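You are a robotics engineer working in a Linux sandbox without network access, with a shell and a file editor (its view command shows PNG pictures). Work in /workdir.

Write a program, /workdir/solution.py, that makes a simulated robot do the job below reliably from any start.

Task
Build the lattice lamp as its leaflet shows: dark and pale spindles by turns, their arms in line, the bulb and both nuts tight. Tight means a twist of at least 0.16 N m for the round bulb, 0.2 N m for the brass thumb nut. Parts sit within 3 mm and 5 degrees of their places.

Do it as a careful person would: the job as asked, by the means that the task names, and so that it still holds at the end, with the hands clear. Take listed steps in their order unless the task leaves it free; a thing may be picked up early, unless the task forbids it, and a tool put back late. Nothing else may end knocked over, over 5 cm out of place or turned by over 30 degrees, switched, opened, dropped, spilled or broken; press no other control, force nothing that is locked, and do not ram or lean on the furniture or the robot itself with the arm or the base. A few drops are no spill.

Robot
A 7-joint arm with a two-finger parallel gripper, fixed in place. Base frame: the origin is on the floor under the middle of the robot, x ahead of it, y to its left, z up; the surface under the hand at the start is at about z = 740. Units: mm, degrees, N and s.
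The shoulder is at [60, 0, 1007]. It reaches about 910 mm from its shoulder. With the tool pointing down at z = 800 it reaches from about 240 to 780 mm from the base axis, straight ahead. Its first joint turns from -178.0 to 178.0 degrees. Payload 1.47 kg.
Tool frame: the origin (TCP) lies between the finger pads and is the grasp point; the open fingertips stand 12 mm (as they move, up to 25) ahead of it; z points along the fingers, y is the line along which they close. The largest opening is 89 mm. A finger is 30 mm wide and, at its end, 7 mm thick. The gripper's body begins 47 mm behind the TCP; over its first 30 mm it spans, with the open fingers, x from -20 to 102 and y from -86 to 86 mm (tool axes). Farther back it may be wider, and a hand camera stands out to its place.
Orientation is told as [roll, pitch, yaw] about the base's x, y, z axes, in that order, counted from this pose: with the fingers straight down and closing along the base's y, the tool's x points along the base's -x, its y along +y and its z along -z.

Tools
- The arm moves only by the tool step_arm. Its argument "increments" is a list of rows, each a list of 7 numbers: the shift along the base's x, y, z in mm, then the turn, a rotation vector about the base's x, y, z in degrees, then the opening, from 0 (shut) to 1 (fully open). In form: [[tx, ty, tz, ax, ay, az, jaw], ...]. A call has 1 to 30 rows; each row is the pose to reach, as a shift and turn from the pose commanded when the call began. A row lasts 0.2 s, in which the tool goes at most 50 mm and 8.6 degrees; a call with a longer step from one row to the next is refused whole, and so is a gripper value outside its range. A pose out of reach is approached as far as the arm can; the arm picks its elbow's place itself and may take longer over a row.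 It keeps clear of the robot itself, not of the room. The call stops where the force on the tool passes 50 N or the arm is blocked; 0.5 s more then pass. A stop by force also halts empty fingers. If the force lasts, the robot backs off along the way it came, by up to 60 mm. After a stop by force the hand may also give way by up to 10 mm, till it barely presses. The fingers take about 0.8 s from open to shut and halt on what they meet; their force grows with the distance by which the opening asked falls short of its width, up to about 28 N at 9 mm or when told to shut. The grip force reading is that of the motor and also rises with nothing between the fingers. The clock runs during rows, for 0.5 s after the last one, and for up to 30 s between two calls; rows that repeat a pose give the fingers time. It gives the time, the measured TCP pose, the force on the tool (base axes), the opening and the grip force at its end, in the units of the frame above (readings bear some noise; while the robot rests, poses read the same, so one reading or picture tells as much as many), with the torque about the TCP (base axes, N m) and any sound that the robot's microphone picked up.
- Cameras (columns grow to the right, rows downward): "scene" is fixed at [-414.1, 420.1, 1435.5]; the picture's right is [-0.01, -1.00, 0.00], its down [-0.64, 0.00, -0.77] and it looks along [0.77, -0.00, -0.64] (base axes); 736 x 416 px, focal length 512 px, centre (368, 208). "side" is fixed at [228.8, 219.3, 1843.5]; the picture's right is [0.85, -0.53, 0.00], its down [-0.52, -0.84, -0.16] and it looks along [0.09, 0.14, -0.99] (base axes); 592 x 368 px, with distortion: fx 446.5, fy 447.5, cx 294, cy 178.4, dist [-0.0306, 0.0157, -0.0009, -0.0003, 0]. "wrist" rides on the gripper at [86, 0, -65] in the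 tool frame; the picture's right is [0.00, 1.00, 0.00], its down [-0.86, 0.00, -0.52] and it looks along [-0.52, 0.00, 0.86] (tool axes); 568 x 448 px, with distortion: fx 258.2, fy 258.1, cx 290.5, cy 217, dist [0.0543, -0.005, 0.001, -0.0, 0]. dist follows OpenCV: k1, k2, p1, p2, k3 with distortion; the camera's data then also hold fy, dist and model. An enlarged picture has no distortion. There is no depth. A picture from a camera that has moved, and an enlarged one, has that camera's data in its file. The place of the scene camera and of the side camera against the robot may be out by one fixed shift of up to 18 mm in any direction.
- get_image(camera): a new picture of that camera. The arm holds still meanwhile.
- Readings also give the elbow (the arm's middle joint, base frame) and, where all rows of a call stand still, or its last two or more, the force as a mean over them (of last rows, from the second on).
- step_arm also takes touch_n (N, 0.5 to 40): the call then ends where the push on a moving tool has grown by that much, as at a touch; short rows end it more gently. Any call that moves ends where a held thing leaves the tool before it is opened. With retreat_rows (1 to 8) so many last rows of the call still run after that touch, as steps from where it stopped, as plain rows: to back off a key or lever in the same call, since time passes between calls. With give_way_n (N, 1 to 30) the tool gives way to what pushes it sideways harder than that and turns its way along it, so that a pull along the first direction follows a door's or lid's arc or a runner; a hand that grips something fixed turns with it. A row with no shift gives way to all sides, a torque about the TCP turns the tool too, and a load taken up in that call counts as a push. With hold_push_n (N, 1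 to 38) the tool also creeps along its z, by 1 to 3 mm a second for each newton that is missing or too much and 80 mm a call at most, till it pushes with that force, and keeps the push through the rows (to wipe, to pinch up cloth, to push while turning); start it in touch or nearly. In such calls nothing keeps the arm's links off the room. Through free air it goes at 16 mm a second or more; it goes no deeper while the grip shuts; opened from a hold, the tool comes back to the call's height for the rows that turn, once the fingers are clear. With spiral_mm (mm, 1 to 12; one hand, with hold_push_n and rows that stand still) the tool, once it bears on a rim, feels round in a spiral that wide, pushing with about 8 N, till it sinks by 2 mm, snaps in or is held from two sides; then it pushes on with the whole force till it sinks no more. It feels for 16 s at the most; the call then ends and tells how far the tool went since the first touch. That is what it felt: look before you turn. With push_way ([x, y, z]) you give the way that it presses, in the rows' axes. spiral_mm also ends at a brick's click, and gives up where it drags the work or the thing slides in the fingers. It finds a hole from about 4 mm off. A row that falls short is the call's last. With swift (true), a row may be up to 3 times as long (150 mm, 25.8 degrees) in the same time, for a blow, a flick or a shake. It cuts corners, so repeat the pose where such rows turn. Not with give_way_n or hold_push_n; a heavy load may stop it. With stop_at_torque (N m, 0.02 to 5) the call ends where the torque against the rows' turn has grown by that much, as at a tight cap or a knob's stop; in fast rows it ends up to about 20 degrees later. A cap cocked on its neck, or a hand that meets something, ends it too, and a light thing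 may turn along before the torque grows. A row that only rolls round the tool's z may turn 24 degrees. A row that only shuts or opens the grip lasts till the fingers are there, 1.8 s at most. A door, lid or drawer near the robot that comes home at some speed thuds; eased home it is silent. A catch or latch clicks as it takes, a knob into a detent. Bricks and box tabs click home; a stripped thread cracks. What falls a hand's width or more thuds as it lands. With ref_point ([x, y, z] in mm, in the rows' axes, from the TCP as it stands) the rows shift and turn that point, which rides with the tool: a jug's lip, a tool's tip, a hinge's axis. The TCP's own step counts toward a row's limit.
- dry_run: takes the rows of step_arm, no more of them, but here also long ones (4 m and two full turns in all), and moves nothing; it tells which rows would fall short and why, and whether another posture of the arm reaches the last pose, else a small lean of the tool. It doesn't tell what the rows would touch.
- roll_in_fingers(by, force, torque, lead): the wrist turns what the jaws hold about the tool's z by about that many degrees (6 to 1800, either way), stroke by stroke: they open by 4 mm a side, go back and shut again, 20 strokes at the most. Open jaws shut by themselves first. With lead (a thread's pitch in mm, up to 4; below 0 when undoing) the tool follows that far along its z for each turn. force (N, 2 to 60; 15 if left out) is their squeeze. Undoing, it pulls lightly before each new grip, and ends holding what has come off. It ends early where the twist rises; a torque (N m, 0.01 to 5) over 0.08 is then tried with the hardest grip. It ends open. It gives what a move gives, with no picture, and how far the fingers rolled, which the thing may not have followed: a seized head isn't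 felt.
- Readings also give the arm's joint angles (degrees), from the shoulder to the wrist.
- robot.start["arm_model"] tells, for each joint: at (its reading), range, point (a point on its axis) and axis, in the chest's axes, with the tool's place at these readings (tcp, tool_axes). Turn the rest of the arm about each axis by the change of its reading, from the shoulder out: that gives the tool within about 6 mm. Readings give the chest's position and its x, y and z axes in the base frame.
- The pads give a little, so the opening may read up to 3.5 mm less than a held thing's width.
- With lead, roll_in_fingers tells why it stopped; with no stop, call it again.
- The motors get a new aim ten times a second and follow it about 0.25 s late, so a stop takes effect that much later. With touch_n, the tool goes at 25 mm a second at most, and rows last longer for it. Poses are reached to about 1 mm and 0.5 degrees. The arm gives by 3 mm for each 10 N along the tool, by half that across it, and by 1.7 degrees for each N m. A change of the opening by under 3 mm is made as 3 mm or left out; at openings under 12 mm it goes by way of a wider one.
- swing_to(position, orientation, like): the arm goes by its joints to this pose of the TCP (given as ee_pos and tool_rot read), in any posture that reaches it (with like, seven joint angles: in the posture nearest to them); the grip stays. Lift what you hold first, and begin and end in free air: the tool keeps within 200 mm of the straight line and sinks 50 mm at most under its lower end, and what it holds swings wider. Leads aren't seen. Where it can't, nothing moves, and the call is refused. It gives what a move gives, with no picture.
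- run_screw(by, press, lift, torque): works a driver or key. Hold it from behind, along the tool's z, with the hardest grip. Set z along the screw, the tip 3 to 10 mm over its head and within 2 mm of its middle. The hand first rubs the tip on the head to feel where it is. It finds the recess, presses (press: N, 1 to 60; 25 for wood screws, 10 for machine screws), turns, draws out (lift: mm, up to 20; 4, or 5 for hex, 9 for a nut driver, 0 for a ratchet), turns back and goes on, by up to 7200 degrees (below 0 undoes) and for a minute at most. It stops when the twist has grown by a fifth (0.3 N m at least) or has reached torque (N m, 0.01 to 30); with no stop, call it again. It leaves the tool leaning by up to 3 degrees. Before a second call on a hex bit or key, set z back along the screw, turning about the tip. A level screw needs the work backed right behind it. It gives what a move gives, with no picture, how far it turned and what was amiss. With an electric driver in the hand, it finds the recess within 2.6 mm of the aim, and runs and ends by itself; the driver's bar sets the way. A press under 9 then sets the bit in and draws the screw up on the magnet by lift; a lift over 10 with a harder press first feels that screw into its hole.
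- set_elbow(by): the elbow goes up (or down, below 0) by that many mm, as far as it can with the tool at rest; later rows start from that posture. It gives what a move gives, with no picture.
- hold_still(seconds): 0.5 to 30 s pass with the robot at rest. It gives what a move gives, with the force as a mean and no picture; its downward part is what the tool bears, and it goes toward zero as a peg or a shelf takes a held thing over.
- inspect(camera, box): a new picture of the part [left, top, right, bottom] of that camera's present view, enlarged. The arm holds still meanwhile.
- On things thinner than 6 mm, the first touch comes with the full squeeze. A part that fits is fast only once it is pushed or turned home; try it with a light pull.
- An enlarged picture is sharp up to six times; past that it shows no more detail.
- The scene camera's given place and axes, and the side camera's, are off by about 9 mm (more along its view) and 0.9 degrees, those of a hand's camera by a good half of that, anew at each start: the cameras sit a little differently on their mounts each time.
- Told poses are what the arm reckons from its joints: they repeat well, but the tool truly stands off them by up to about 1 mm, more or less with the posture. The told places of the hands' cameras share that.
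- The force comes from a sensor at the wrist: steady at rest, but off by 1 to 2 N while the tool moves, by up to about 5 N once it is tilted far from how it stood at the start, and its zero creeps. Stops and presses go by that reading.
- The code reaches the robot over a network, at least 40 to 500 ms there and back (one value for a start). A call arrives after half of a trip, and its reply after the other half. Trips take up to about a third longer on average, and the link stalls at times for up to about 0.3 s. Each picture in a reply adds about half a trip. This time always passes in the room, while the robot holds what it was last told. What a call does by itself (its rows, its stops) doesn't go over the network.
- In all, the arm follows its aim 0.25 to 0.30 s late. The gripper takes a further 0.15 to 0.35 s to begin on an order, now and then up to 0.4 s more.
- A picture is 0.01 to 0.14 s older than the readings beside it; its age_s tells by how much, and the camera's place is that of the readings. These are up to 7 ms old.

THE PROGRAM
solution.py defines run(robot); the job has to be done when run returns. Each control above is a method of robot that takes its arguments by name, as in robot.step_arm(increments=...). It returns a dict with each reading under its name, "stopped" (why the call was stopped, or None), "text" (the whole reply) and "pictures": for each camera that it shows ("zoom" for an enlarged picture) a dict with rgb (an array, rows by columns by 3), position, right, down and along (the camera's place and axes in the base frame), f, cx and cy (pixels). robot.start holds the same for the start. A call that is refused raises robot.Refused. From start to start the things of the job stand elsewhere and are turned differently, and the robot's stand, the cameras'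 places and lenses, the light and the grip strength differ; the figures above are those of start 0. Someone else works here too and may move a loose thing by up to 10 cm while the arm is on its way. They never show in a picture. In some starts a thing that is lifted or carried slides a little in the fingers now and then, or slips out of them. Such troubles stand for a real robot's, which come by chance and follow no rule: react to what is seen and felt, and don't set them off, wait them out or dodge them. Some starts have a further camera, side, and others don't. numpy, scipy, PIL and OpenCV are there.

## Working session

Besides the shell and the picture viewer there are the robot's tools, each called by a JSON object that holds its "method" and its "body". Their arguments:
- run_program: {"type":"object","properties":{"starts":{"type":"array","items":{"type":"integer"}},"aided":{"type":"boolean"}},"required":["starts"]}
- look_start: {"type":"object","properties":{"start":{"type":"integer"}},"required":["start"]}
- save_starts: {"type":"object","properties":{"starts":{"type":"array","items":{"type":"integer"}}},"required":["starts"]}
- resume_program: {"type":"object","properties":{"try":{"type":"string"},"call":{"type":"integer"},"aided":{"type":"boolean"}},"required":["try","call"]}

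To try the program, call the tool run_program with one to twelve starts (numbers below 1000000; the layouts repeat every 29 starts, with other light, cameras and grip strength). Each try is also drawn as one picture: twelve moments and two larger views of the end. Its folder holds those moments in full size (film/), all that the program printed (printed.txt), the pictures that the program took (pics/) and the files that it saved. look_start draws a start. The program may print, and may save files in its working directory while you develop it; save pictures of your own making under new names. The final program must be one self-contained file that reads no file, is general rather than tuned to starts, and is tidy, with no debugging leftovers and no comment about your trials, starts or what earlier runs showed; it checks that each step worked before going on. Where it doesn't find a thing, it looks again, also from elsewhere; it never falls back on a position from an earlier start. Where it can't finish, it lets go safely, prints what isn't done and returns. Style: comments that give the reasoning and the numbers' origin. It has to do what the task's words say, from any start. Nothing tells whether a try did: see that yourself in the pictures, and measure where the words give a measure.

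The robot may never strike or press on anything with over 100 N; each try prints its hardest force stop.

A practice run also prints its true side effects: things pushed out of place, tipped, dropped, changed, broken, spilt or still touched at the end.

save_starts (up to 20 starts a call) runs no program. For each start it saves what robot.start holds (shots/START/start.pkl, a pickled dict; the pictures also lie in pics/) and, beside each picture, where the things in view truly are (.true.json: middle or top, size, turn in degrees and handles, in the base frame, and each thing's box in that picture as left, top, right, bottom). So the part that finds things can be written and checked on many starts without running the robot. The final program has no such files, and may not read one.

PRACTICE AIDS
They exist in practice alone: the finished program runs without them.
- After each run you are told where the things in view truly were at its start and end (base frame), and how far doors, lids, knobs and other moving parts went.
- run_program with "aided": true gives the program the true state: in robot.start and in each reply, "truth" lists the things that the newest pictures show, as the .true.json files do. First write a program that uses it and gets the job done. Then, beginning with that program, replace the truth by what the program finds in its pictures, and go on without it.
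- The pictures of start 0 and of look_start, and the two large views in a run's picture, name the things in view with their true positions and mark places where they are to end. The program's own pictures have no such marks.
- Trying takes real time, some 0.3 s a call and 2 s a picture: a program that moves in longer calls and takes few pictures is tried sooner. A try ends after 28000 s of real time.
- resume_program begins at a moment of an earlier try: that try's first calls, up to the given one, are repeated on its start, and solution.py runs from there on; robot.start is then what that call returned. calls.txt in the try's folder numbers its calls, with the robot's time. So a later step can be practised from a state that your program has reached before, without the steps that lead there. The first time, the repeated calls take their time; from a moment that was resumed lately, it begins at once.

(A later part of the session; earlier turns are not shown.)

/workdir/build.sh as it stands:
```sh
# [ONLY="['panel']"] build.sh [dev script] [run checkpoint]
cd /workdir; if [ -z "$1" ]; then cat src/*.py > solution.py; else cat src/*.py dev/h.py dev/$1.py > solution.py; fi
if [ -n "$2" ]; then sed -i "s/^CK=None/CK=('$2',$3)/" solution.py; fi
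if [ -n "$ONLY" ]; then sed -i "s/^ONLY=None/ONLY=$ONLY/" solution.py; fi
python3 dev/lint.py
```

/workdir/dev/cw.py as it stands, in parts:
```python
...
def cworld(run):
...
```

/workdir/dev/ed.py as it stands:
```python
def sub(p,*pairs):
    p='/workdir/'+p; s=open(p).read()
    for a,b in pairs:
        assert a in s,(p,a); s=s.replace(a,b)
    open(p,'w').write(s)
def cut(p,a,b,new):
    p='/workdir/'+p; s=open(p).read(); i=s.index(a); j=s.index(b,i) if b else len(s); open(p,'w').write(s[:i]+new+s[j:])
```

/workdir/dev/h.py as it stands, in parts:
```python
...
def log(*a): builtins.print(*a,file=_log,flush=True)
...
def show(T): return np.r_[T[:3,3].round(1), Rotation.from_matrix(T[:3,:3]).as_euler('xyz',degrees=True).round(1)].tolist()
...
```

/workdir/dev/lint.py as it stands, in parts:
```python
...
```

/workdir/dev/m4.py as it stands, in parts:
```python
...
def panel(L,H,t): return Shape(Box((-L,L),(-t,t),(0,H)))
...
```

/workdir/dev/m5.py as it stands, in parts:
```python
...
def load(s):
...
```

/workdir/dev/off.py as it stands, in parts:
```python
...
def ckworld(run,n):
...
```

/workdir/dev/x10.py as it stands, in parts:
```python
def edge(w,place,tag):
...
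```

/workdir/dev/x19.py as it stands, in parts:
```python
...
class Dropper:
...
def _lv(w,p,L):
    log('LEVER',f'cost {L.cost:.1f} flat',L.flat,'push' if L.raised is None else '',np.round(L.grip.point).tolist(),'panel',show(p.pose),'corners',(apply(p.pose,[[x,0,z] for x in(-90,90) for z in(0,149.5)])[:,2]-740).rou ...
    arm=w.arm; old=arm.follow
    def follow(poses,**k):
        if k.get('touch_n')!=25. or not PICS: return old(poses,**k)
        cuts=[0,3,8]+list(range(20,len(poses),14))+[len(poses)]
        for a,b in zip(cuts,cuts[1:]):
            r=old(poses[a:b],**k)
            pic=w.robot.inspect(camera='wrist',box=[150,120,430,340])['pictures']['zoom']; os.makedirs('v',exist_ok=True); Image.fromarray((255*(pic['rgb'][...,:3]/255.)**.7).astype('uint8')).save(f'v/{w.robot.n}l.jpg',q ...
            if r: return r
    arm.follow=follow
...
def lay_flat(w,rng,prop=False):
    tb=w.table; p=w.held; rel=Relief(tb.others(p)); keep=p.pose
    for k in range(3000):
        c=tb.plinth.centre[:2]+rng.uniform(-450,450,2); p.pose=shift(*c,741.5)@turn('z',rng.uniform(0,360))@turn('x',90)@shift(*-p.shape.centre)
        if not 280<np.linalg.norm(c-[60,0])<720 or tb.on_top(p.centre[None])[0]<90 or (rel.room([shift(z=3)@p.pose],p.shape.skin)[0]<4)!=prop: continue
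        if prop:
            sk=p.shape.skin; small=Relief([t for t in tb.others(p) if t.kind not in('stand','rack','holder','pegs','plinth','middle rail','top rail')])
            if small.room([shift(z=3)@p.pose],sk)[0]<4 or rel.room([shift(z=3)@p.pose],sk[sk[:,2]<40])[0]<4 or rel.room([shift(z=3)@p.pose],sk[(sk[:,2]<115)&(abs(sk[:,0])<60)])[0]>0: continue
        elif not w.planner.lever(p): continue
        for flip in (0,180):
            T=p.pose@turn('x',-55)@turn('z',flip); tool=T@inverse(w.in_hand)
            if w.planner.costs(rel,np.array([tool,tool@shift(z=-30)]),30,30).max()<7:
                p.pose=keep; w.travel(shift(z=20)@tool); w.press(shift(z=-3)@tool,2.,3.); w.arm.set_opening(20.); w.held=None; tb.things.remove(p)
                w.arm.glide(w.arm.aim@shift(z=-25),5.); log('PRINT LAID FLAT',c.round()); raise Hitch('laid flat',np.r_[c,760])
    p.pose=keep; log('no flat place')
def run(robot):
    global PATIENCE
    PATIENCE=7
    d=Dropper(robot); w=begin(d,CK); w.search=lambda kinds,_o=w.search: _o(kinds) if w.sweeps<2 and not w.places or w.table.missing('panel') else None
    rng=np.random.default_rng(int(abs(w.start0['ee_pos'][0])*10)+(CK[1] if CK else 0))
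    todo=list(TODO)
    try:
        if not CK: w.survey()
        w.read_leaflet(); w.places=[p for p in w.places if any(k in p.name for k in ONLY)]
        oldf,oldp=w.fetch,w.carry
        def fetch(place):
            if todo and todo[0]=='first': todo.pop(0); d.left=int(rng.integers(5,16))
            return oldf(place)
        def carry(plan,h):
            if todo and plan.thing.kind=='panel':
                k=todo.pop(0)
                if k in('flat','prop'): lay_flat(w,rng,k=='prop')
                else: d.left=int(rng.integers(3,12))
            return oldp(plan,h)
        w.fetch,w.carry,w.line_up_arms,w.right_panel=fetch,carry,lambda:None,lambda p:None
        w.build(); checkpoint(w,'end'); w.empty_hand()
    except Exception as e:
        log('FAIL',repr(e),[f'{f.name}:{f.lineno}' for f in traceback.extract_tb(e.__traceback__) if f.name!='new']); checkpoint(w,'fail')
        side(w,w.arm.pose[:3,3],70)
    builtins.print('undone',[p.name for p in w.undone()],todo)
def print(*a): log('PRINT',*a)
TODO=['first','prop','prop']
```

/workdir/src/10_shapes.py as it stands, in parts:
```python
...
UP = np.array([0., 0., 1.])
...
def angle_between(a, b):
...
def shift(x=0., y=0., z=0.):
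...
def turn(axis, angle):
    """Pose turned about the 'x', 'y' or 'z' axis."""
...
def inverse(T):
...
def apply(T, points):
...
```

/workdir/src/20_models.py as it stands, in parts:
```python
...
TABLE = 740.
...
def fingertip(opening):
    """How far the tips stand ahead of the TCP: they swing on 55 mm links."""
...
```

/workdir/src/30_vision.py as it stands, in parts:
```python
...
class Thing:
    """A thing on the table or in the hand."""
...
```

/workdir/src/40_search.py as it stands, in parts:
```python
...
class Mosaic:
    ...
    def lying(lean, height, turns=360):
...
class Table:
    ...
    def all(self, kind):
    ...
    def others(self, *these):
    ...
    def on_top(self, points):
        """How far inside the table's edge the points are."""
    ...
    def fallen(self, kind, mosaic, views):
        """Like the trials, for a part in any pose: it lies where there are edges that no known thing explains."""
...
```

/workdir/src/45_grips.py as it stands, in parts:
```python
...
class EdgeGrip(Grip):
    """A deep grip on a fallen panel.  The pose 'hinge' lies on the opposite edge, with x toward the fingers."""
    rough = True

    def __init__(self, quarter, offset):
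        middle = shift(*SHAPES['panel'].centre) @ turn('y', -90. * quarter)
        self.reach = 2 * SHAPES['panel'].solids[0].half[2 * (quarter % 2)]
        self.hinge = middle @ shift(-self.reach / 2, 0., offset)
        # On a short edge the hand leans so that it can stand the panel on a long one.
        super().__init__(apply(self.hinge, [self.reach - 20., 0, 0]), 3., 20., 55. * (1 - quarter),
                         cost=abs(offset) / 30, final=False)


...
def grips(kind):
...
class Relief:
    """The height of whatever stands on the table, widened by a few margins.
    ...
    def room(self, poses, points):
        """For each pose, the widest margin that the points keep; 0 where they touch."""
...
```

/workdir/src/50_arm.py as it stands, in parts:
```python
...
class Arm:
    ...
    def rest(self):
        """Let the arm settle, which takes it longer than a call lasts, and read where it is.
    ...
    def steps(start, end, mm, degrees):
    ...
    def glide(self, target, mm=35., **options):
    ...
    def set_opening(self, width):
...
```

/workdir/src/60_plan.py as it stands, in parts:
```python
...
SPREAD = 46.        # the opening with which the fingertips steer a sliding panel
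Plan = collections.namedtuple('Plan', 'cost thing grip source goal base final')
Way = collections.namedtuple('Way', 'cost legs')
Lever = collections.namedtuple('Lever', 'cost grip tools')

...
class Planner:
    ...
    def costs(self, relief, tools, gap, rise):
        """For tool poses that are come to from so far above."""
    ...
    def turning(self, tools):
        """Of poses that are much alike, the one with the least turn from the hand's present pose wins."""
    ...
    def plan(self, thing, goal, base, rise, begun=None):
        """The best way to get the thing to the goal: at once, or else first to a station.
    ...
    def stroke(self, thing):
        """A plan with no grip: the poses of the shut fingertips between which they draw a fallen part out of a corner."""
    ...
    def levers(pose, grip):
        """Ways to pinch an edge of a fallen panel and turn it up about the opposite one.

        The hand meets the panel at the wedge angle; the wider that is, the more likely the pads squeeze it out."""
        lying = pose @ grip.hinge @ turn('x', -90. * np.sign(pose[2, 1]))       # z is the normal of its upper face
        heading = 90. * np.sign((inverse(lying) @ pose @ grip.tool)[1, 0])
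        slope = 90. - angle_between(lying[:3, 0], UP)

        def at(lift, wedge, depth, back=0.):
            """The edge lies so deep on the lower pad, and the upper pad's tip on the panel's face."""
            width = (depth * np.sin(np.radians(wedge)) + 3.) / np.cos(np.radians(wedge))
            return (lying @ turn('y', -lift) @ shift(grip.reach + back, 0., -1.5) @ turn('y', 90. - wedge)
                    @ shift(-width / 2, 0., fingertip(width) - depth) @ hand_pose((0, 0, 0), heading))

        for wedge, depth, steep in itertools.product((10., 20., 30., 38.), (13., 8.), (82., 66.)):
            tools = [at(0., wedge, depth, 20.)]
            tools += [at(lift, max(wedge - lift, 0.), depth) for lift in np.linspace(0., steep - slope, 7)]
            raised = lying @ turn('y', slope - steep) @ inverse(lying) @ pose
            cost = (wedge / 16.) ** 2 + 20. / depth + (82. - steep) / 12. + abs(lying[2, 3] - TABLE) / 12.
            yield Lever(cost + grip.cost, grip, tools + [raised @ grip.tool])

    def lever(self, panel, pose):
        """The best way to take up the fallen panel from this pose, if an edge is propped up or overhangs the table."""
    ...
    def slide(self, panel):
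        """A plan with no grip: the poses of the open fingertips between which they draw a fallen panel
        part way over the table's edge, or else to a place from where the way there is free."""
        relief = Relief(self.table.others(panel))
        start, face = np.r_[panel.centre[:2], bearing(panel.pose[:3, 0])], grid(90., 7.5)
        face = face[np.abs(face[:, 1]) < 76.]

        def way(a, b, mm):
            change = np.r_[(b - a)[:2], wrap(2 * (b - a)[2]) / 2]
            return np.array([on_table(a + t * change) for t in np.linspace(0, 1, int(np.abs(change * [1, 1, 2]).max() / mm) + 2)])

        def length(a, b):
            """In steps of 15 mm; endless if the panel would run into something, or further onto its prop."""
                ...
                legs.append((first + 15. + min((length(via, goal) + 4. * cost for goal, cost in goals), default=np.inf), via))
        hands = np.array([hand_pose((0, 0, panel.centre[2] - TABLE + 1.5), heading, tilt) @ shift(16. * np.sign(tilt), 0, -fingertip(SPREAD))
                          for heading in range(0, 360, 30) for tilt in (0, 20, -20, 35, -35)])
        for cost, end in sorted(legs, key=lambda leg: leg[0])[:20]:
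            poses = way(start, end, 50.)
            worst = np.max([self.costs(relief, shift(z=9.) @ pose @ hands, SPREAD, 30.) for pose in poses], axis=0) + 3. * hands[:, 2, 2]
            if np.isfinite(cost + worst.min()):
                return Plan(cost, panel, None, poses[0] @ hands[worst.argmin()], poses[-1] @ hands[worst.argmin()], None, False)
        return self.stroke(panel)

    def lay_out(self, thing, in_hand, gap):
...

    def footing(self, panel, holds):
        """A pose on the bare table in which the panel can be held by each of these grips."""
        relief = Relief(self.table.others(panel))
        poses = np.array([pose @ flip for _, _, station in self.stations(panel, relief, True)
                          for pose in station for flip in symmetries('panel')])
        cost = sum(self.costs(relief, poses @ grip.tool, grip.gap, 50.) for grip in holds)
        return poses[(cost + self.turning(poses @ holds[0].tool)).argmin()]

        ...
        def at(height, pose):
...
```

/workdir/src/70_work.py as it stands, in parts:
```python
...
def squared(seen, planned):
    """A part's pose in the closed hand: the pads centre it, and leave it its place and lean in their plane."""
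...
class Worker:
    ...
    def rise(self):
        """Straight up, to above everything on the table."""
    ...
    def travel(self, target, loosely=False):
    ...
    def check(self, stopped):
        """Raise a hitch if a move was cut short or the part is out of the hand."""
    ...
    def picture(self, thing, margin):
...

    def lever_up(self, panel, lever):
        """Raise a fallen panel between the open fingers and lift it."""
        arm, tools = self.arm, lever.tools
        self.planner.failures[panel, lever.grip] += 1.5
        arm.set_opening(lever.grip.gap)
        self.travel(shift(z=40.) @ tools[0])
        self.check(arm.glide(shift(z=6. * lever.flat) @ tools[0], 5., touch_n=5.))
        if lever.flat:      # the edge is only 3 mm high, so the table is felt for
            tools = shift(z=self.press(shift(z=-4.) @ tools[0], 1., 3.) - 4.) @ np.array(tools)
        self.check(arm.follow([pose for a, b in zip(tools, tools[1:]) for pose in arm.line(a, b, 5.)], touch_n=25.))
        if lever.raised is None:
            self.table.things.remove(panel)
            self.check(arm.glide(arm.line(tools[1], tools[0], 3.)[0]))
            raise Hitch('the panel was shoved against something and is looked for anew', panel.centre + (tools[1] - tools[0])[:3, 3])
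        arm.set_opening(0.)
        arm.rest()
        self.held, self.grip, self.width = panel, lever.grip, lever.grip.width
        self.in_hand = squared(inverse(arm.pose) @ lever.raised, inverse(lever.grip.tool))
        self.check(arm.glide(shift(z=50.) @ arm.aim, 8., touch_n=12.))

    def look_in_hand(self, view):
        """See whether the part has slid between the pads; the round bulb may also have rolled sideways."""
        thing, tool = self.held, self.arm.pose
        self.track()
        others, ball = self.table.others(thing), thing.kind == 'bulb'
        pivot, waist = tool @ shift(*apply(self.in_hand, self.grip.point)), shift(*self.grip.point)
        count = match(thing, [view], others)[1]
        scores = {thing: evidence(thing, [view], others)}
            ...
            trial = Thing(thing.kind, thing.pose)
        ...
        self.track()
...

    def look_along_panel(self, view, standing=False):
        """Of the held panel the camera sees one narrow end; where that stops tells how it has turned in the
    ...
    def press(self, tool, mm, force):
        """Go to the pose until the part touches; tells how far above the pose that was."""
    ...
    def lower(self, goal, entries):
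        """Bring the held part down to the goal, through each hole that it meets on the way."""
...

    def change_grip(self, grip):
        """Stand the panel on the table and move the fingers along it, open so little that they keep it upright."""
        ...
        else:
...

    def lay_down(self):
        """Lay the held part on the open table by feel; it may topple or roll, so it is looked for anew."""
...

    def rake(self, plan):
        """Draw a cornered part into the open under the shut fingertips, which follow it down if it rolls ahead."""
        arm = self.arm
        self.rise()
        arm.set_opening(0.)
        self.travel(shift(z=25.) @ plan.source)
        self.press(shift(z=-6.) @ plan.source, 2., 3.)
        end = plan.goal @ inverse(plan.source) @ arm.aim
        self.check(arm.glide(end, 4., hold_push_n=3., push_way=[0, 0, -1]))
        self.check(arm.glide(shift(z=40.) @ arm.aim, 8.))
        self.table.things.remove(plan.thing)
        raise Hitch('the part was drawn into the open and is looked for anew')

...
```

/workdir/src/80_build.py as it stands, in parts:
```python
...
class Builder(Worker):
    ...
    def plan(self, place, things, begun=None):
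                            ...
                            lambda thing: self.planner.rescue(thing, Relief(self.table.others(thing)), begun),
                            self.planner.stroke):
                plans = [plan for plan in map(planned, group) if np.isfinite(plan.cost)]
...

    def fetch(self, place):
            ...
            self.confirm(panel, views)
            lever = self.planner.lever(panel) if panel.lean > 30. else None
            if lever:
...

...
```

```bash
cd /workdir; python3 - <<'E'
exec(open('dev/ed.py').read())
sub('src/45_grips.py',('''    """A deep grip on a fallen panel.  The pose 'hinge' lies on the opposite edge, with x toward the fingers."""''',
'''    """A deep grip on a panel that had fallen.  The pose 'hinge' lies on the opposite edge, with x toward
    the fingers; in the pose 'stance' the panel stands on that edge."""'''),
('''        self.hinge = middle @ shift(-self.reach / 2, 0., offset)
''','''        self.hinge = middle @ shift(-self.reach / 2, 0., offset)
        self.stance = turn('y', -90.) @ inverse(middle @ shift(-self.reach / 2))
'''))
sub('src/60_plan.py',("'cost grip tools'","'cost grip tools in_hand'"),
("Ways to pinch an edge of a fallen panel and turn it up about the opposite one.","Ways to pinch an edge of a fallen panel and raise it until the pads lie flat on its faces."),
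("        slope = 90. - angle_between(lying[:3, 0], UP)\n\n        def at(lift","\n        def at(lift"),
('''        for wedge, depth, steep in itertools.product((10., 20., 30., 38.), (13., 8.), (82., 66.)):
            tools = [at(0., wedge, depth, 20.)]
            tools += [at(lift, max(wedge - lift, 0.), depth) for lift in np.linspace(0., steep - slope, 7)]
            raised = lying @ turn('y', slope - steep) @ inverse(lying) @ pose
            cost = (wedge / 16.) ** 2 + 20. / depth + (82. - steep) / 12. + abs(lying[2, 3] - TABLE) / 12.
            yield Lever(cost + grip.cost, grip, tools + [raised @ grip.tool])
''','''        for wedge, depth in itertools.product((3., 12., 21., 30., 38.), (18., 13., 9.)):
            tools = [at(0., wedge, depth, depth + 8.)] + [at(lift, wedge - lift, depth) for lift in np.linspace(0., wedge, 5)]
            if depth * np.tan(np.radians(wedge)) < 11.:
                yield Lever(grip.cost + (wedge / 16.) ** 2 + 20. / depth, grip, tools, inverse(at(0., 0., depth)) @ pose)
'''),
('''        relief = Relief(self.table.others(panel))
        start, face =''','''        relief, nothing = Relief(self.table.others(panel)), Plan(np.inf, panel, *[None] * 4, False)
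        if panel.lean < 60.:
            return nothing
        start, face ='''),("        return self.stroke(panel)\n","        return nothing\n"),
('''    def footing(self, panel, holds):
        """A pose on the bare table in which the panel can be held by each of these grips."""''',
'''    def footing(self, panel, stance, tools):
        """A pose on the bare table in which the panel can be held with each of these tool poses."""'''),
("np.array([pose @ flip for _, _, station","np.array([pose @ flip @ stance for _, _, station"),
('''        cost = sum(self.costs(relief, poses @ grip.tool, grip.gap, 50.) for grip in holds)
        return poses[(cost + self.turning(poses @ holds[0].tool)).argmin()]''',
'''        cost = sum(self.costs(relief, poses @ tool, 12., 50.) for tool in tools)
        return poses[(cost + self.turning(poses @ tools[0])).argmin()]'''))
s=open('src/70_work.py').read()
a=s.index('    def lever_up('); b=s.index('    def look_in_hand(')
s=s[:a]+s[b:]
a=s.index('    def change_grip('); b=s.index('    def lay_down(')
s=s[:a]+'''    def stand_panel(self, grip, stance=np.eye(4)):
        """Stand the panel on the table, with the fingers open so little that they keep it upright; gives its pose."""
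        hold = inverse(self.in_hand)
        pose = self.planner.footing(self.held, stance, (hold, grip.tool))
        self.travel(shift(z=25.) @ pose @ hold)
        if self.grip.rough:     # how it sits in the fingers is not known well
            self.press(shift(z=-20.) @ pose @ hold, 2., 4.)
        else:
            self.lower(pose, ())
        self.arm.set_opening(7.)
        return pose

    def lift_panel(self, pose, grip):
        """Move the fingers along the standing panel to this grip, and lift it."""
        arm = self.arm
        self.check(arm.glide(pose @ grip.tool, 10.))
        arm.rest()
        arm.set_opening(0.)
        arm.rest()
        self.grip, self.in_hand = grip, squared(inverse(arm.pose) @ pose, inverse(grip.tool))
        self.check(arm.glide(shift(z=30) @ arm.aim, 8.))

    def change_grip(self, grip):
        """Bring the panel to a grip on its top edge; the hand is first set upright where it is."""
        arm, pose = self.arm, self.stand_panel(grip)
        if self.grip.rough:     # it may be held by a short edge
            self.check(arm.glide(pose @ shift(z=grip.point[2] - self.grip.point[2]) @ self.grip.tool, 8.))
        self.check(arm.glide(pose @ shift(self.grip.point[0] - grip.point[0], 0, -5.) @ grip.tool, 12.))
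        if self.grip.rough:
            self.check(arm.glide(pose @ shift(z=-5.) @ grip.tool, 10.))
            view = self.picture(Thing('panel', pose), 25.)
            self.in_hand = inverse(arm.pose) @ pose
            self.look_along_panel(view, standing=True)
            pose = pose @ shift((inverse(pose) @ self.held.pose)[0, 3])
        self.lift_panel(pose, grip)

    def lever_up(self, panel, lever):
        """Pinch a fallen panel by an edge, stand it on the opposite one and take it deep."""
        arm, grip = self.arm, lever.grip
        self.planner.failures[panel, grip] += 1.5
        arm.set_opening(grip.gap)
        self.travel(shift(z=45.) @ lever.tools[0])
        for tool in lever.tools[:2]:
            self.check(arm.glide(tool, 5., touch_n=5.))
        arm.set_opening(0.)
        self.check(arm.follow(lever.tools[2:], touch_n=25.))
        self.held, self.grip, self.width, self.in_hand = panel, grip, grip.width, lever.in_hand
        self.check(arm.glide(shift(z=50.) @ arm.aim, 8., touch_n=12.))
        self.lift_panel(self.stand_panel(grip, grip.stance), grip)

'''+s[b:]
open('src/70_work.py','w').write(s)
sub('src/70_work.py',('''        """Draw a cornered part into the open under the shut fingertips, which follow it down if it rolls ahead."""
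        arm = self.arm
        self.rise()
        arm.set_opening(0.)
''','''        """Draw a part under the fingertips to where it can be taken; they follow it down if it rolls or slides off something."""
        arm, (opening, push) = self.arm, (SPREAD, 7.) if plan.thing.kind == 'panel' else (0., 3.)
        self.rise()
        arm.set_opening(opening)
'''),
('''        self.check(arm.glide(end, 4., hold_push_n=3., push_way=[0, 0, -1]))
''','''        stride = max(4., arm.steps(arm.aim, end, 28., 9.))      # for all rows to fit into one call
        self.check(arm.glide(end, stride, hold_push_n=push, push_way=[0, 0, -1]))
'''),("the part was drawn into the open and is looked for anew","the part was drawn to where it can be taken and is looked for anew"))
sub('src/80_build.py',("self.planner.lever(panel) if","self.planner.lever(panel, panel.pose) if"),
("                            self.planner.stroke):","                            self.planner.slide if place.kind == 'panel' else self.planner.stroke):"))
sub('dev/x19.py',("""log('LEVER',f'cost {L.cost:.1f} flat',L.flat,'push' if L.raised is None else '',""","""log('LEVER',f'cost {L.cost:.1f}','wedge',round(angle_between((L.tools[1]@L.in_hand)[:3,1],(L.tools[1]@inverse(L.tools[1])@p.pose)[:3,1])),'depth',round(float(L.tools and np.linalg.norm((L.tools[0]-L.tools[1])[:3,3])-8)),"""),
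("""    arm=w.arm; old=arm.follow
""","""    arm=w.arm; old=arm.follow; arm.follow=old
"""),
("cuts=[0,3,8]+list(range(20,len(poses),14))+[len(poses)]\n        for a,b in zip(cuts,cuts[1:]):\n            r=old(poses[a:b],**k)","for a,b in ((0,0),(0,9)):\n            r=old(poses[a:b],**k)"),
("elif not w.planner.lever(p): continue","elif np.linalg.norm(c-[60,0])>600: continue"),
("TODO=['first','prop','prop']","TODO=['prop','flat','prop']"),("PATIENCE=7","PATIENCE=8"))
E
grep -n "grips('panel')\|kind == 'panel'" src/45_grips.py; sed -n '/def grips/,/^def hand_points/p' src/45_grips.py | grep -n -A5 panel
cat > dev/t64.py <<'E'
exec(open('/workdir/dev/cw.py').read())
for run in ('046_start113','045_start110'):
    b,M=cworld(run); tb=b.table; p=tb.all('panel')[0]; p.pose=pickle.load(open(f'dev/fp_{run}.pkl','rb')); print(run,show(p.pose))
    t0=time.time(); L=b.planner.lever(p,p.pose); print(L and (L.cost,L.grip.point),time.time()-t0)
    if L:
        for T in L.tools:
            f=apply(inverse(p.pose)@T,[[0,s*L.grip.gap/2,fingertip(L.grip.gap)] for s in(1,-1)]); print('  ',show(T),f.round(1).tolist())
        print('hold',show(inverse(L.in_hand)),'grip',show(L.grip.tool))
    t0=time.time(); P=b.planner.slide(p); print(P.cost,P.source is not None and (show(P.source),show(P.goal)),time.time()-t0)
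for run,n in (('048_start0',139),('048_start0',219),('048_start2',123),('048_start2',298),('048_start26',142),('048_start26',245),('048_start26',414),('048_start10',194),('048_start23',193)):
    b=ckworld(run,n); p=b.table.all('panel')[0]; L=b.planner.lever(p,p.pose)
    print(run,n,L and (round(L.cost,1),L.grip.point.round(),show(L.tools[1])))
    if L:
        g=L.grip; b.planner.table.things; P=b.planner.footing(p,g.stance,(inverse(L.in_hand),g.tool)); print('    ',show(P@inverse(L.in_hand)),show(P@g.tool),apply(P,p.shape.skin)[:,2].min().round(1))
E
python3 dev/t64.py
```

```text
103:    elif kind == 'panel':
23:    elif kind == 'panel':
24-        # Behind the top rail the fingers only have room upright, between the crest and a nut.  There the
25:        # camera stands out beyond the panel's end and sees its foot.
26-        found = [Grip((70, 0, 143.5), 3., 6, 0)]
27-        found += [Grip((x, 0, 138), 3., 11, tilt, cost=abs(x - 30) / 150, final=False)
28-                  for x in (-76, -40, 0, 40, 76) for tilt in range(-75, 76, 15)]
29-    else:
30-        found = [Grip((x, 0, 3 + 16 * np.sin(np.radians(abs(tilt)))), 28., 0, tilt, cost=abs(x) / 30)
046_start113 [705.3, -338.7, 743.7, 73.78, -1.78, -72.97]
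(np.float64(3.9099974145455936), array([  0. ,   0. , 129.5])) 0.3753852844238281
   [541.0, -387.2, 799.4, -127.22, -1.78, -72.97] [[-0.0, -12.1, 160.2], [-0.0, 5.6, 153.3]]
   [564.9, -380.1, 792.2, -127.22, -1.78, -72.97] [[-0.0, -12.1, 134.2], [-0.0, 5.6, 127.3]]
   [568.4, -378.6, 804.4, -127.22, -1.78, -72.97] [[-0.0, 0.6, 133.9], [-0.0, 18.4, 127.1]]
   [573.1, -376.8, 816.1, -127.22, -1.78, -72.97] [[0.0, 13.3, 132.4], [0.0, 31.1, 125.6]]
   [578.8, -374.7, 827.4, -127.22, -1.78, -72.97] [[-0.0, 25.9, 129.7], [-0.0, 43.6, 122.9]]
   [585.7, -372.2, 838.0, -127.22, -1.78, -72.97] [[-0.0, 38.1, 125.7], [-0.0, 55.8, 118.9]]
hold [0.0, 0.0, 156.0, 180.0, 0.0, 0.0] grip [0.0, 0.0, 134.0, 180.0, 0.0, 0.0]
inf False 6.675294637680054
045_start110 [107.7, 498.6, 750.9, 82.66, 5.6, 112.97]
None 0.1731107234954834
35.33014417867163 ([175.6, 528.3, 785.1, 180.0, 0.0, -7.03], [3.4, 452.2, 785.1, 180.0, 0.0, 15.0]) 9.673176050186157
048_start0 139 (np.float64(7.0), array([  0.,   0., 130.]), [584.6, 159.8, 801.2, -125.96, -24.18, 53.55])
     [760.0, 0.0, 901.0, 180.0, 0.0, 30.0] [760.0, 0.0, 874.0, 180.0, 0.0, 30.0] 740.0
048_start0 219 None
048_start2 123 (np.float64(6.9), array([-70.,   0.,  75.]), [535.3, -316.0, 797.2, 134.52, -0.2, 14.39])
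     [550.0, -455.0, 931.1, 180.0, 0.0, 105.0] [549.3, -452.5, 903.3, 180.0, 35.0, 105.0] 740.0
048_start2 298 (np.float64(10.4), array([ 30.,   0., 130.]), [506.3, -533.6, 770.3, -133.16, 2.28, -76.39])
     [542.2, -426.0, 905.0, 180.0, 0.0, 105.0] [542.2, -426.0, 874.0, -180.0, 0.0, 105.0] 740.0
048_start26 142 None
048_start26 245 None
048_start26 414 (np.float64(5.0), array([ 60.,   0., 130.]), [372.8, -138.2, 796.4, 129.35, -0.15, -108.56])
     [410.0, 480.0, 896.0, 180.0, 0.0, 90.0] [410.0, 480.0, 874.0, 180.0, 0.0, 90.0] 740.0
048_start10 194 (np.float64(4.8), array([  0.,   0., 130.]), [232.5, 430.7, 783.0, 133.43, 0.53, -42.76])
     [550.0, 490.0, 896.0, -180.0, 0.0, 90.0] [550.0, 490.0, 874.0, 180.0, 0.0, 90.0] 740.0
048_start23 193 (np.float64(6.7), array([-30.,   0., 130.]), [270.0, 357.6, 784.1, -132.04, 1.56, 128.77])
     [388.8, 643.8, 896.0, 180.0, 0.0, 45.0] [388.8, 643.8, 874.0, 180.0, 0.0, 45.0] 740.0
```

```bash
cd /workdir; python3 - <<'E'
exec(open('dev/ed.py').read())
sub('dev/x19.py',("elif np.linalg.norm(c-[60,0])>600: continue","elif np.linalg.norm(c-[60,0])>640 or tb.on_top(p.centre)>260: continue"),
("rel.room([shift(z=3)@p.pose],p.shape.skin)[0]<4)!=prop","rel.room([shift(z=9)@p.pose],p.shape.skin)[0]<(4 if prop else 15))!=prop"),
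("rng.uniform(-450,450,2)","rng.uniform(-550,550,2)"),
("    todo=list(TODO)","    todo=list(TODO); todo=todo[::-1] if rng.uniform()<.5 else todo"),("TODO=['prop','flat','prop']","TODO=['prop','flat']"),("PATIENCE=8","PATIENCE=7"))
E
bash build.sh x19
```

```text
(no output)
```

{"method": "run_program", "body": {"starts": [0,2,10,23,26]}}

```text
start 0: the program ran to its end; ended at 491 s after 268 calls; force stops 0; side effects: none; picture: runs/049_start0/film.png
truly, at the start (base frame, mm): weighted lamp plinth middle [444.0, 391.0, 845.0], turned -49.0 degrees; dark spindle middle [317.0, 771.0, 780.0], turned 69.0 degrees; dark spindle middle [260.0, 681.0, 791.0], turned -45.0 degrees; dark spindle middle [363.0, 713.0, 780.0], turned -96.0 degrees; dark spindle middle [327.0, 613.0, 791.0], turned -45.0 degrees; dark spindle middle [398.0, 639.0, 780.0], turned 14.0 degrees; pale spindle middle [576.0, 216.0, 791.0], turned -45.0 degrees; pale spindle middle [610.0, 182.0, 791.0], turned -45.0 degrees; pale spindle middle [666.0, 206.0, 780.0], turned -49.0 degrees; pale spindle middle [592.0, 100.0, 780.0], turned 140.0 degrees; pale spindle middle [711.0, 81.0, 791.0], turned -45.0 degrees; bored post middle [144.0, 359.0, 771.0], turned -154.0 degrees; bored post middle [129.0, 692.0, 751.0], turned -34.0 degrees; bored post middle [441.0, 607.0, 771.0], turned 114.0 degrees; bored post middle [220.0, 797.0, 771.0], turned 28.0 degrees; middle rail middle [102.0, 536.0, 750.0], turned 136.0 degrees
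truly, at the end (base frame, mm): weighted lamp plinth middle [444.0, 391.0, 845.0], turned -49.0 degrees; dark spindle middle [317.0, 771.0, 780.0], turned 69.0 degrees; dark spindle middle [260.0, 681.0, 791.0], turned -45.0 degrees; dark spindle middle [363.0, 713.0, 780.0], turned -96.0 degrees; dark spindle middle [327.0, 613.0, 791.0], turned -45.0 degrees; dark spindle middle [398.0, 639.0, 780.0], turned 14.0 degrees; pale spindle middle [576.0, 216.0, 791.0], turned -45.0 degrees; pale spindle middle [610.0, 182.0, 791.0], turned -45.0 degrees; pale spindle middle [666.0, 206.0, 780.0], turned -49.0 degrees; pale spindle middle [592.0, 100.0, 780.0], turned 140.0 degrees; pale spindle middle [711.0, 81.0, 791.0], turned -45.0 degrees; bored post middle [144.0, 359.0, 771.0], turned -154.0 degrees; bored post middle [129.0, 692.0, 751.0], turned -34.0 degrees; bored post middle [441.0, 607.0, 771.0], turned 114.0 degrees; bored post middle [220.0, 797.0, 771.0], turned 28.0 degrees; middle rail middle [102.0, 536.0, 750.0], turned 135.0 degrees
undone [] []

start 2: the program ran to its end; ended at 221 s after 138 calls; force stops 0; side effects: none; picture: runs/049_start2/film.png
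truly, at the start (base frame, mm): weighted lamp plinth middle [496.0, -54.0, 845.0], turned 0.0 degrees; dark spindle middle [438.0, 397.0, 780.0], turned -164.0 degrees; dark spindle middle [549.0, 336.0, 791.0], turned -79.0 degrees; dark spindle middle [558.0, 289.0, 791.0], turned -79.0 degrees; dark spindle middle [567.0, 242.0, 791.0], turned -79.0 degrees; dark spindle middle [576.0, 195.0, 791.0], turned -79.0 degrees; pale spindle middle [415.0, -189.0, 780.0], turned -147.0 degrees; pale spindle middle [477.0, -301.0, 791.0], turned -98.0 degrees; pale spindle middle [471.0, -349.0, 791.0], turned -98.0 degrees; pale spindle middle [464.0, -396.0, 791.0], turned -98.0 degrees; pale spindle middle [370.0, -495.0, 780.0], turned 82.0 degrees; bored post middle [275.0, 147.0, 771.0], turned -111.0 degrees; bored post middle [643.0, 97.0, 771.0], turned 136.0 degrees; bored post middle [406.0, 269.0, 771.0], turned 18.0 degrees; bored post middle [670.0, 332.0, 771.0], turned 90.0 degrees; middle rail middle [321.0, 244.0, 750.0], turned -90.0 degrees
truly, at the end (base frame, mm): weighted lamp plinth middle [496.0, -54.0, 845.0], turned 0.0 degrees; dark spindle middle [438.0, 397.0, 780.0], turned -164.0 degrees; dark spindle middle [549.0, 336.0, 791.0], turned -79.0 degrees; dark spindle middle [558.0, 289.0, 791.0], turned -79.0 degrees; dark spindle middle [567.0, 242.0, 791.0], turned -79.0 degrees; dark spindle middle [576.0, 195.0, 791.0], turned -79.0 degrees; pale spindle middle [415.0, -189.0, 780.0], turned -147.0 degrees; pale spindle middle [477.0, -301.0, 791.0], turned -98.0 degrees; pale spindle middle [471.0, -349.0, 791.0], turned -98.0 degrees; pale spindle middle [464.0, -396.0, 791.0], turned -98.0 degrees; pale spindle middle [370.0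, -495.0, 780.0], turned 82.0 degrees; bored post middle [275.0, 147.0, 771.0], turned -111.0 degrees; bored post middle [643.0, 97.0, 771.0], turned 136.0 degrees; bored post middle [406.0, 269.0, 771.0], turned 18.0 degrees; bored post middle [670.0, 332.0, 771.0], turned 90.0 degrees; middle rail middle [321.0, 244.0, 750.0], turned -90.0 degrees
undone [] ['prop']

start 10: the program ran to its end; ended at 779 s after 443 calls; force stops 0; side effects: none; picture: runs/049_start10/film.png
truly, at the start (base frame, mm): weighted lamp plinth middle [583.0, 282.0, 845.0], turned -137.0 degrees; dark spindle middle [376.0, 677.0, 780.0], turned 132.0 degrees; dark spindle middle [438.0, 619.0, 780.0], turned 174.0 degrees; dark spindle middle [397.0, 523.0, 791.0], turned -52.0 degrees; dark spindle middle [426.0, 485.0, 791.0], turned -52.0 degrees; dark spindle middle [489.0, 537.0, 780.0], turned -5.0 degrees; pale spindle middle [734.0, 95.0, 791.0], turned -50.0 degrees; pale spindle middle [670.0, 32.0, 780.0], turned 107.0 degrees; pale spindle middle [661.0, -22.0, 780.0], turned -27.0 degrees; pale spindle middle [827.0, -14.0, 791.0], turned -50.0 degrees; pale spindle middle [858.0, -51.0, 791.0], turned -50.0 degrees; bored post middle [232.0, 646.0, 771.0], turned 76.0 degrees; bored post middle [173.0, 532.0, 783.0], turned 122.0 degrees; bored post middle [289.0, 204.0, 771.0], turned 88.0 degrees; bored post middle [407.0, 308.0, 771.0], turned -65.0 degrees; middle rail middle [174.0, 424.0, 750.0], turned 139.0 degrees
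truly, at the end (base frame, mm): weighted lamp plinth middle [583.0, 282.0, 845.0], turned -137.0 degrees; dark spindle middle [376.0, 677.0, 780.0], turned 132.0 degrees; dark spindle middle [438.0, 619.0, 780.0], turned 174.0 degrees; dark spindle middle [397.0, 523.0, 791.0], turned -52.0 degrees; dark spindle middle [426.0, 485.0, 791.0], turned -52.0 degrees; dark spindle middle [489.0, 537.0, 780.0], turned -5.0 degrees; pale spindle middle [734.0, 95.0, 791.0], turned -50.0 degrees; pale spindle middle [670.0, 32.0, 780.0], turned 107.0 degrees; pale spindle middle [661.0, -22.0, 780.0], turned -27.0 degrees; pale spindle middle [827.0, -14.0, 791.0], turned -50.0 degrees; pale spindle middle [858.0, -51.0, 791.0], turned -50.0 degrees; bored post middle [232.0, 646.0, 771.0], turned 76.0 degrees; bored post middle [173.0, 532.0, 783.0], turned 122.0 degrees; bored post middle [289.0, 204.0, 771.0], turned 88.0 degrees; bored post middle [407.0, 308.0, 771.0], turned -65.0 degrees; middle rail middle [174.0, 424.0, 750.0], turned 139.0 degrees
undone ['panel'] ['flat']

start 23: the program ran to its end; ended at 639 s after 366 calls; force stops 0; side effects: lat panel is still touched; picture: runs/049_start23/film.png
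truly, at the start (base frame, mm): weighted lamp plinth middle [524.0, 256.0, 845.0], turned -43.0 degrees; dark spindle middle [242.0, 588.0, 791.0], turned -43.0 degrees; dark spindle middle [277.0, 555.0, 791.0], turned -43.0 degrees; dark spindle middle [441.0, 564.0, 780.0], turned -15.0 degrees; dark spindle middle [347.0, 489.0, 791.0], turned -43.0 degrees; dark spindle middle [516.0, 448.0, 780.0], turned -41.0 degrees; pale spindle middle [547.0, 58.0, 780.0], turned -35.0 degrees; pale spindle middle [682.0, 52.0, 791.0], turned -41.0 degrees; pale spindle middle [648.0, -17.0, 780.0], turned 171.0 degrees; pale spindle middle [755.0, -11.0, 791.0], turned -41.0 degrees; pale spindle middle [754.0, -153.0, 780.0], turned 122.0 degrees; bored post middle [323.0, 641.0, 771.0], turned -4.0 degrees; bored post middle [187.0, 527.0, 771.0], turned -103.0 degrees; bored post middle [377.0, 586.0, 771.0], turned -123.0 degrees; bored post middle [146.0, 492.0, 771.0], turned 72.0 degrees; middle rail middle [218.0, 340.0, 750.0], turned -58.0 degrees
truly, at the end (base frame, mm): weighted lamp plinth middle [524.0, 256.0, 845.0], turned -43.0 degrees; dark spindle middle [242.0, 588.0, 791.0], turned -43.0 degrees; dark spindle middle [277.0, 555.0, 791.0], turned -43.0 degrees; dark spindle middle [441.0, 564.0, 780.0], turned -15.0 degrees; dark spindle middle [347.0, 489.0, 791.0], turned -43.0 degrees; dark spindle middle [516.0, 448.0, 780.0], turned -41.0 degrees; pale spindle middle [547.0, 58.0, 780.0], turned -35.0 degrees; pale spindle middle [682.0, 52.0, 791.0], turned -41.0 degrees; pale spindle middle [648.0, -17.0, 780.0], turned 171.0 degrees; pale spindle middle [755.0, -11.0, 791.0], turned -41.0 degrees; pale spindle middle [754.0, -153.0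, 780.0], turned 122.0 degrees; bored post middle [323.0, 641.0, 771.0], turned -4.0 degrees; bored post middle [187.0, 527.0, 771.0], turned -103.0 degrees; bored post middle [377.0, 586.0, 771.0], turned -123.0 degrees; bored post middle [146.0, 492.0, 771.0], turned 72.0 degrees; middle rail middle [218.0, 340.0, 750.0], turned -58.0 degrees
undone ['panel'] []

start 26: the program ran to its end; ended at 670 s after 366 calls; force stops 0; side effects: none; picture: runs/049_start26/film.png
truly, at the start (base frame, mm): weighted lamp plinth middle [512.0, -83.0, 845.0], turned -173.0 degrees; dark spindle middle [596.0, 323.0, 780.0], turned 26.0 degrees; dark spindle middle [659.0, 192.0, 780.0], turned 126.0 degrees; dark spindle middle [565.0, 150.0, 791.0], turned -90.0 degrees; dark spindle middle [654.0, 135.0, 780.0], turned 168.0 degrees; dark spindle middle [565.0, 54.0, 791.0], turned -90.0 degrees; pale spindle middle [460.0, -366.0, 791.0], turned -86.0 degrees; pale spindle middle [385.0, -372.0, 780.0], turned -20.0 degrees; pale spindle middle [467.0, -462.0, 791.0], turned -86.0 degrees; pale spindle middle [470.0, -510.0, 791.0], turned -86.0 degrees; pale spindle middle [436.0, -625.0, 780.0], turned -11.0 degrees; bored post middle [473.0, 298.0, 751.0], turned -79.0 degrees; bored post middle [666.0, 242.0, 771.0], turned 146.0 degrees; bored post middle [490.0, 155.0, 751.0], turned -83.0 degrees; bored post middle [523.0, 312.0, 771.0], turned 169.0 degrees; middle rail middle [275.0, 147.0, 750.0], turned 85.0 degrees
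truly, at the end (base frame, mm): weighted lamp plinth middle [512.0, -83.0, 845.0], turned -173.0 degrees; dark spindle middle [596.0, 323.0, 780.0], turned 26.0 degrees; dark spindle middle [659.0, 192.0, 780.0], turned 126.0 degrees; dark spindle middle [565.0, 150.0, 791.0], turned -90.0 degrees; dark spindle middle [654.0, 135.0, 780.0], turned 168.0 degrees; dark spindle middle [565.0, 54.0, 791.0], turned -90.0 degrees; pale spindle middle [460.0, -366.0, 791.0], turned -86.0 degrees; pale spindle middle [385.0, -372.0, 780.0], turned -20.0 degrees; pale spindle middle [467.0, -462.0, 791.0], turned -86.0 degrees; pale spindle middle [470.0, -510.0, 791.0], turned -86.0 degrees; pale spindle middle [436.0, -625.0, 780.0], turned -11.0 degrees; bored post middle [473.0, 298.0, 751.0], turned -79.0 degrees; bored post middle [666.0, 242.0, 771.0], turned 146.0 degrees; bored post middle [490.0, 155.0, 751.0], turned -83.0 degrees; bored post middle [523.0, 312.0, 771.0], turned 169.0 degrees; middle rail middle [271.0, 148.0, 750.0], turned 82.0 degrees
undone [] []
```

```bash
cd /workdir; for s in 0 2 10 23 26; do echo == $s; grep -v '^  #' runs/049_start$s/log.txt | grep -v '^  +\|^TRUTH\|rejected\|spindle\|^look\|^take\|^recog\|^sight\|^refit\|^plan panel cost\|RECOVER\|^+\|laid flat' | cut -c1-235 | head -34; done
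```

```text
== 0
CHECKPOINT 69 BUILD panel t 83.8
confirm panel 0.83/885 [706.1, 253.2, 752.0, 3.2, -0.1, 130.8]
PRINT LAID FLAT [ 93. 552.]
CHECKPOINT 129 BUILD panel t 228.5
confirm panel 0.74/1098 [30.5, 477.7, 742.2, 75.9, 0.1, 136.5]
PRINT panel: the fingers did not close on the part
CHECKPOINT 176 BUILD panel t 317.9
confirm panel 0.74/1098 [27.8, 477.4, 741.6, 76.0, -0.0, 135.5]
LEVER cost 10.6 wedge 38 depth 13 [-60.0, 0.0, 130.0] panel [27.8, 477.4, 741.6, 76.0, -0.0, 135.5] corners [1.6, 37.7, 1.7, 37.8] tools [188.0, 555.1, 795.1, -142.0, -0.0, 135.5] [140.1, 506.1, 868.5, -142.0, -0.0, 135.5]
LEVERED True 2.9
along panel 220 {'standing': True} 0.82/260 change in panel axes [0.5, 0.5, 0.0, 0.2, -0.0, 0.0]
no flat place
along panel 230 {} 0.85/209 change in panel axes [1.5, 0.0, -0.7, 0.0, -0.6, -0.0]
judge 267 panel True 0.79/829 [3.6, 2.6, 0.3, -2.3, 2.7, -0.0] 
CHECKPOINT 267 end t 487.6
== 2
CHECKPOINT 71 BUILD panel t 83.9
confirm panel 0.81/889 [572.4, -270.7, 752.5, 3.1, -0.1, 94.1]
no flat place
along panel 103 {} 0.88/207 change in panel axes [0.5, -0.4, -0.2, -0.2, -0.2, 0.0]
judge 137 panel True 0.83/952 [-0.2, 4.4, 0.2, -3.5, -0.2, -0.0] 
CHECKPOINT 137 end t 217.8
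== 10
CHECKPOINT 70 BUILD panel t 74.8
confirm panel 0.79/832 [874.2, 126.2, 753.3, 2.9, 0.1, 134.4]
lowered [1.9, 0.6, 2.7] calls 3
PRINT LAID FLAT [666. 208.]
judge 142 panel False 0.11/978 [3.1, -3.0, -0.1, 2.9, 2.1, 0.4] 
CHECKPOINT 164 BUILD panel t 270.5
confirm panel 0.80/990 [734.8, 148.5, 742.2, 78.6, 0.2, -131.1]
PRINT panel: no grip has room
judge 197 panel False 0.10/976 [2.6, -2.7, -0.7, 3.2, 2.2, 0.3] 
CHECKPOINT 218 BUILD panel t 370.6
confirm panel 0.79/990 [734.8, 148.5, 742.2, 78.6, 0.2, -131.1]
PRINT panel: no grip has room
judge 249 panel False 0.10/977 [3.0, -2.7, -0.2, 3.0, 2.3, 0.4] 
CHECKPOINT 269 BUILD panel t 462.6
confirm panel 0.78/990 [734.7, 148.6, 742.3, 78.6, 0.2, -131.1]
PRINT panel: no grip has room
judge 302 panel False 0.11/974 [2.8, -2.6, -0.7, 2.8, 2.0, 0.3] 
CHECKPOINT 325 BUILD panel t 561.1
confirm panel 0.79/990 [734.8, 148.5, 742.1, 78.6, 0.2, -131.1]
PRINT panel: no grip has room
judge 356 panel False 0.11/977 [2.4, -3.4, -0.5, 3.1, 1.9, 0.6] 
CHECKPOINT 376 BUILD panel t 652.4
confirm panel 0.80/990 [734.7, 148.5, 742.2, 78.6, 0.2, -131.1]
PRINT panel: no grip has room
judge 408 panel False 0.11/979 [2.7, -2.7, -0.2, 3.1, 2.3, 0.6] 
CHECKPOINT 429 BUILD panel t 747.4
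confirm panel 0.80/990 [734.7, 148.5, 742.2, 78.6, 0.2, -131.1]
PRINT panel: no grip has room
CHECKPOINT 442 end t 773.3
== 23
CHECKPOINT 70 BUILD panel t 73.2
confirm panel 0.78/780 [779.7, 107.1, 751.7, 3.4, -0.2, 138.2]
PRINT LAID FLAT [292. 240.]
CHECKPOINT 128 BUILD panel t 204.8
confirm panel 0.66/1170 [200.7, 185.0, 739.2, 74.6, -2.5, 126.5]
LEVER cost 6.8 wedge 30 depth 18 [60.0, 0.0, 130.0] panel [200.7, 185.0, 739.2, 74.6, -2.5, 126.5] corners [-4.7, 34.9, 3.0, 42.6] tools [302.6, 332.3, 796.6, -135.4, -2.5, 126.5] [255.8, 294.6, 852.6, -135.4, -2.5, 126.5]
LEVERED True 2.7
along panel 170 {'standing': True} 0.69/362 change in panel axes [1.0, -0.8, 0.0, -0.1, -0.0, 0.0]
PRINT LAID FLAT [ 29. 532.]
CHECKPOINT 206 BUILD panel t 342.0
confirm panel 0.85/1088 [-25.7, 523.8, 741.0, 90.1, 0.0, 94.7]
plan panel STROKE cost 28.3 [48.8, 529.8, 765.6, 180.0, 0.0, 94.7] [-49.0, -75.0, 0.0]
PRINT RAKED panel [49.0, 530.0, 741.0] lean 90 by [-49.0, -75.0, 0.0]
PRINT panel: stopped in row 3: the held thing left the tool; the commanded pose is now the measured one
CHECKPOINT 252 BUILD panel t 435.4
confirm panel 0.74/1098 [66.2, 504.0, 740.7, 89.8, -0.2, -57.6]
LEVER cost 4.5 wedge 21 depth 13 [0.0, 0.0, 130.0] panel [66.2, 504.0, 740.7, 89.8, -0.2, -57.6] corners [0.4, 0.9, 1.0, 1.5] tools [-85.9, 407.7, 747.9, -111.2, -0.2, -57.6] [-60.7, 423.8, 798.9, -111.2, -0.2, -57.6]
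LEVERED False 19.4
PRINT panel: the arm fell short of its way
CHECKPOINT 291 BUILD panel t 505.5
confirm panel 0.76/1098 [66.2, 504.0, 740.8, 89.8, -0.2, -57.7]
LEVER cost 5.1 wedge 21 depth 18 [30.0, 0.0, 130.0] panel [66.2, 504.0, 740.8, 89.8, -0.2, -57.7] corners [0.6, 1.1, 1.1, 1.6] tools [-70.0, 382.4, 747.2, -111.2, -0.2, -57.7] [-40.8, 401.1, 797.3, -111.2, -0.2, -57.7]
LEVERED False 18.6
PRINT panel: the arm fell short of its way
CHECKPOINT 332 BUILD panel t 578.2
confirm panel 0.74/1098 [66.1, 504.1, 740.8, 89.8, -0.2, -57.7]
LEVER cost 5.1 wedge 159 depth 18 [-30.0, 0.0, 130.0] panel [66.1, 504.1, 740.8, 89.8, -0.2, -57.7] corners [0.5, 1.1, 1.1, 1.7] tools [-70.0, 382.5, 747.3, 111.2, 0.2, 122.3] [-40.8, 401.1, 797.4, 111.2, 0.2, 122.3]
LEVERED True 2.7
PRINT panel: the pose is out of reach
PRINT LAID DOWN [349.3, 567.1, 1080.0, -179.8, -0.2, 44.8]
PRINT panel: there is no room to lay the part down
CHECKPOINT 363 end t 636.8
PRINT LAID DOWN [349.4, 567.1, 1080.0, -179.8, -0.2, 44.8]
FAIL Hitch('there is no room to lay the part down') ['run:2926', 'empty_hand:2664', 'set_down:2267', 'lay_down:2236', 'lay_out:1744']
== 26
CHECKPOINT 71 BUILD panel t 83.7
confirm panel 0.73/930 [620.8, -395.5, 753.6, 2.6, -0.2, 112.6]
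PRINT LAID FLAT [397. 460.]
CHECKPOINT 129 BUILD panel t 221.0
confirm panel 0.47/966 [494.2, 495.7, 743.9, 89.8, 0.4, -69.3]
plan panel STROKE cost 28.3 [424.3, 469.3, 768.8, 180.0, 0.0, -39.3] [-154.0, -76.0, 0.0]
PRINT RAKED panel [424.0, 469.0, 744.0] lean 90 by [-154.0, -76.0, 0.0]
PRINT panel: the part was drawn to where it can be taken and is looked for anew
CHECKPOINT 173 BUILD panel t 310.6
confirm panel 0.55/978 [344.8, 394.3, 741.8, 90.0, -0.0, -89.7]
LEVER cost 4.1 wedge 21 depth 18 [0.0, 0.0, 130.0] panel [344.8, 394.3, 741.8, 90.0, -0.0, -89.7] corners [1.8, 1.9, 1.8, 1.9] tools [164.7, 393.2, 747.6, -111.0, -0.0, -89.7] [199.2, 393.4, 797.8, -111.0, -0.0, -89.7]
LEVERED True 2.8
along panel 218 {'standing': True} 0.89/224 change in panel axes [-1.8, -1.0, 0.0, 0.3, 0.0, -0.0]
PRINT LAID FLAT [398.  31.]
judge 252 panel False 0.24/1174 [-0.8, -0.3, -0.5, 0.3, -0.3, -0.1] 
CHECKPOINT 270 BUILD panel t 498.5
confirm panel 0.64/873 [284.1, 50.2, 741.6, 71.5, -0.4, 71.4]
LEVER cost 8.0 wedge 30 depth 13 [-70.0, 0.0, 105.0] panel [284.1, 50.2, 741.6, 71.5, -0.4, 71.4] corners [1.1, 48.4, 2.2, 49.5] tools [337.7, -93.0, 782.8, -119.6, -18.5, -18.7] [325.2, -44.3, 864.9, -119.6, -18.5, -18.7]
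LEVERED True 2.8
along panel 322 {'standing': True} 0.80/322 change in panel axes [-2.3, -1.0, 0.0, 0.1, -0.0, 0.0]
along panel 332 {} 0.79/193 change in panel axes [-0.0, -0.7, 0.0, -0.4, 0.0, -0.0]
judge 365 panel True 0.77/955 [0.3, -4.3, 0.8, 3.5, 0.3, 0.0] 
CHECKPOINT 365 end t 667.0
```

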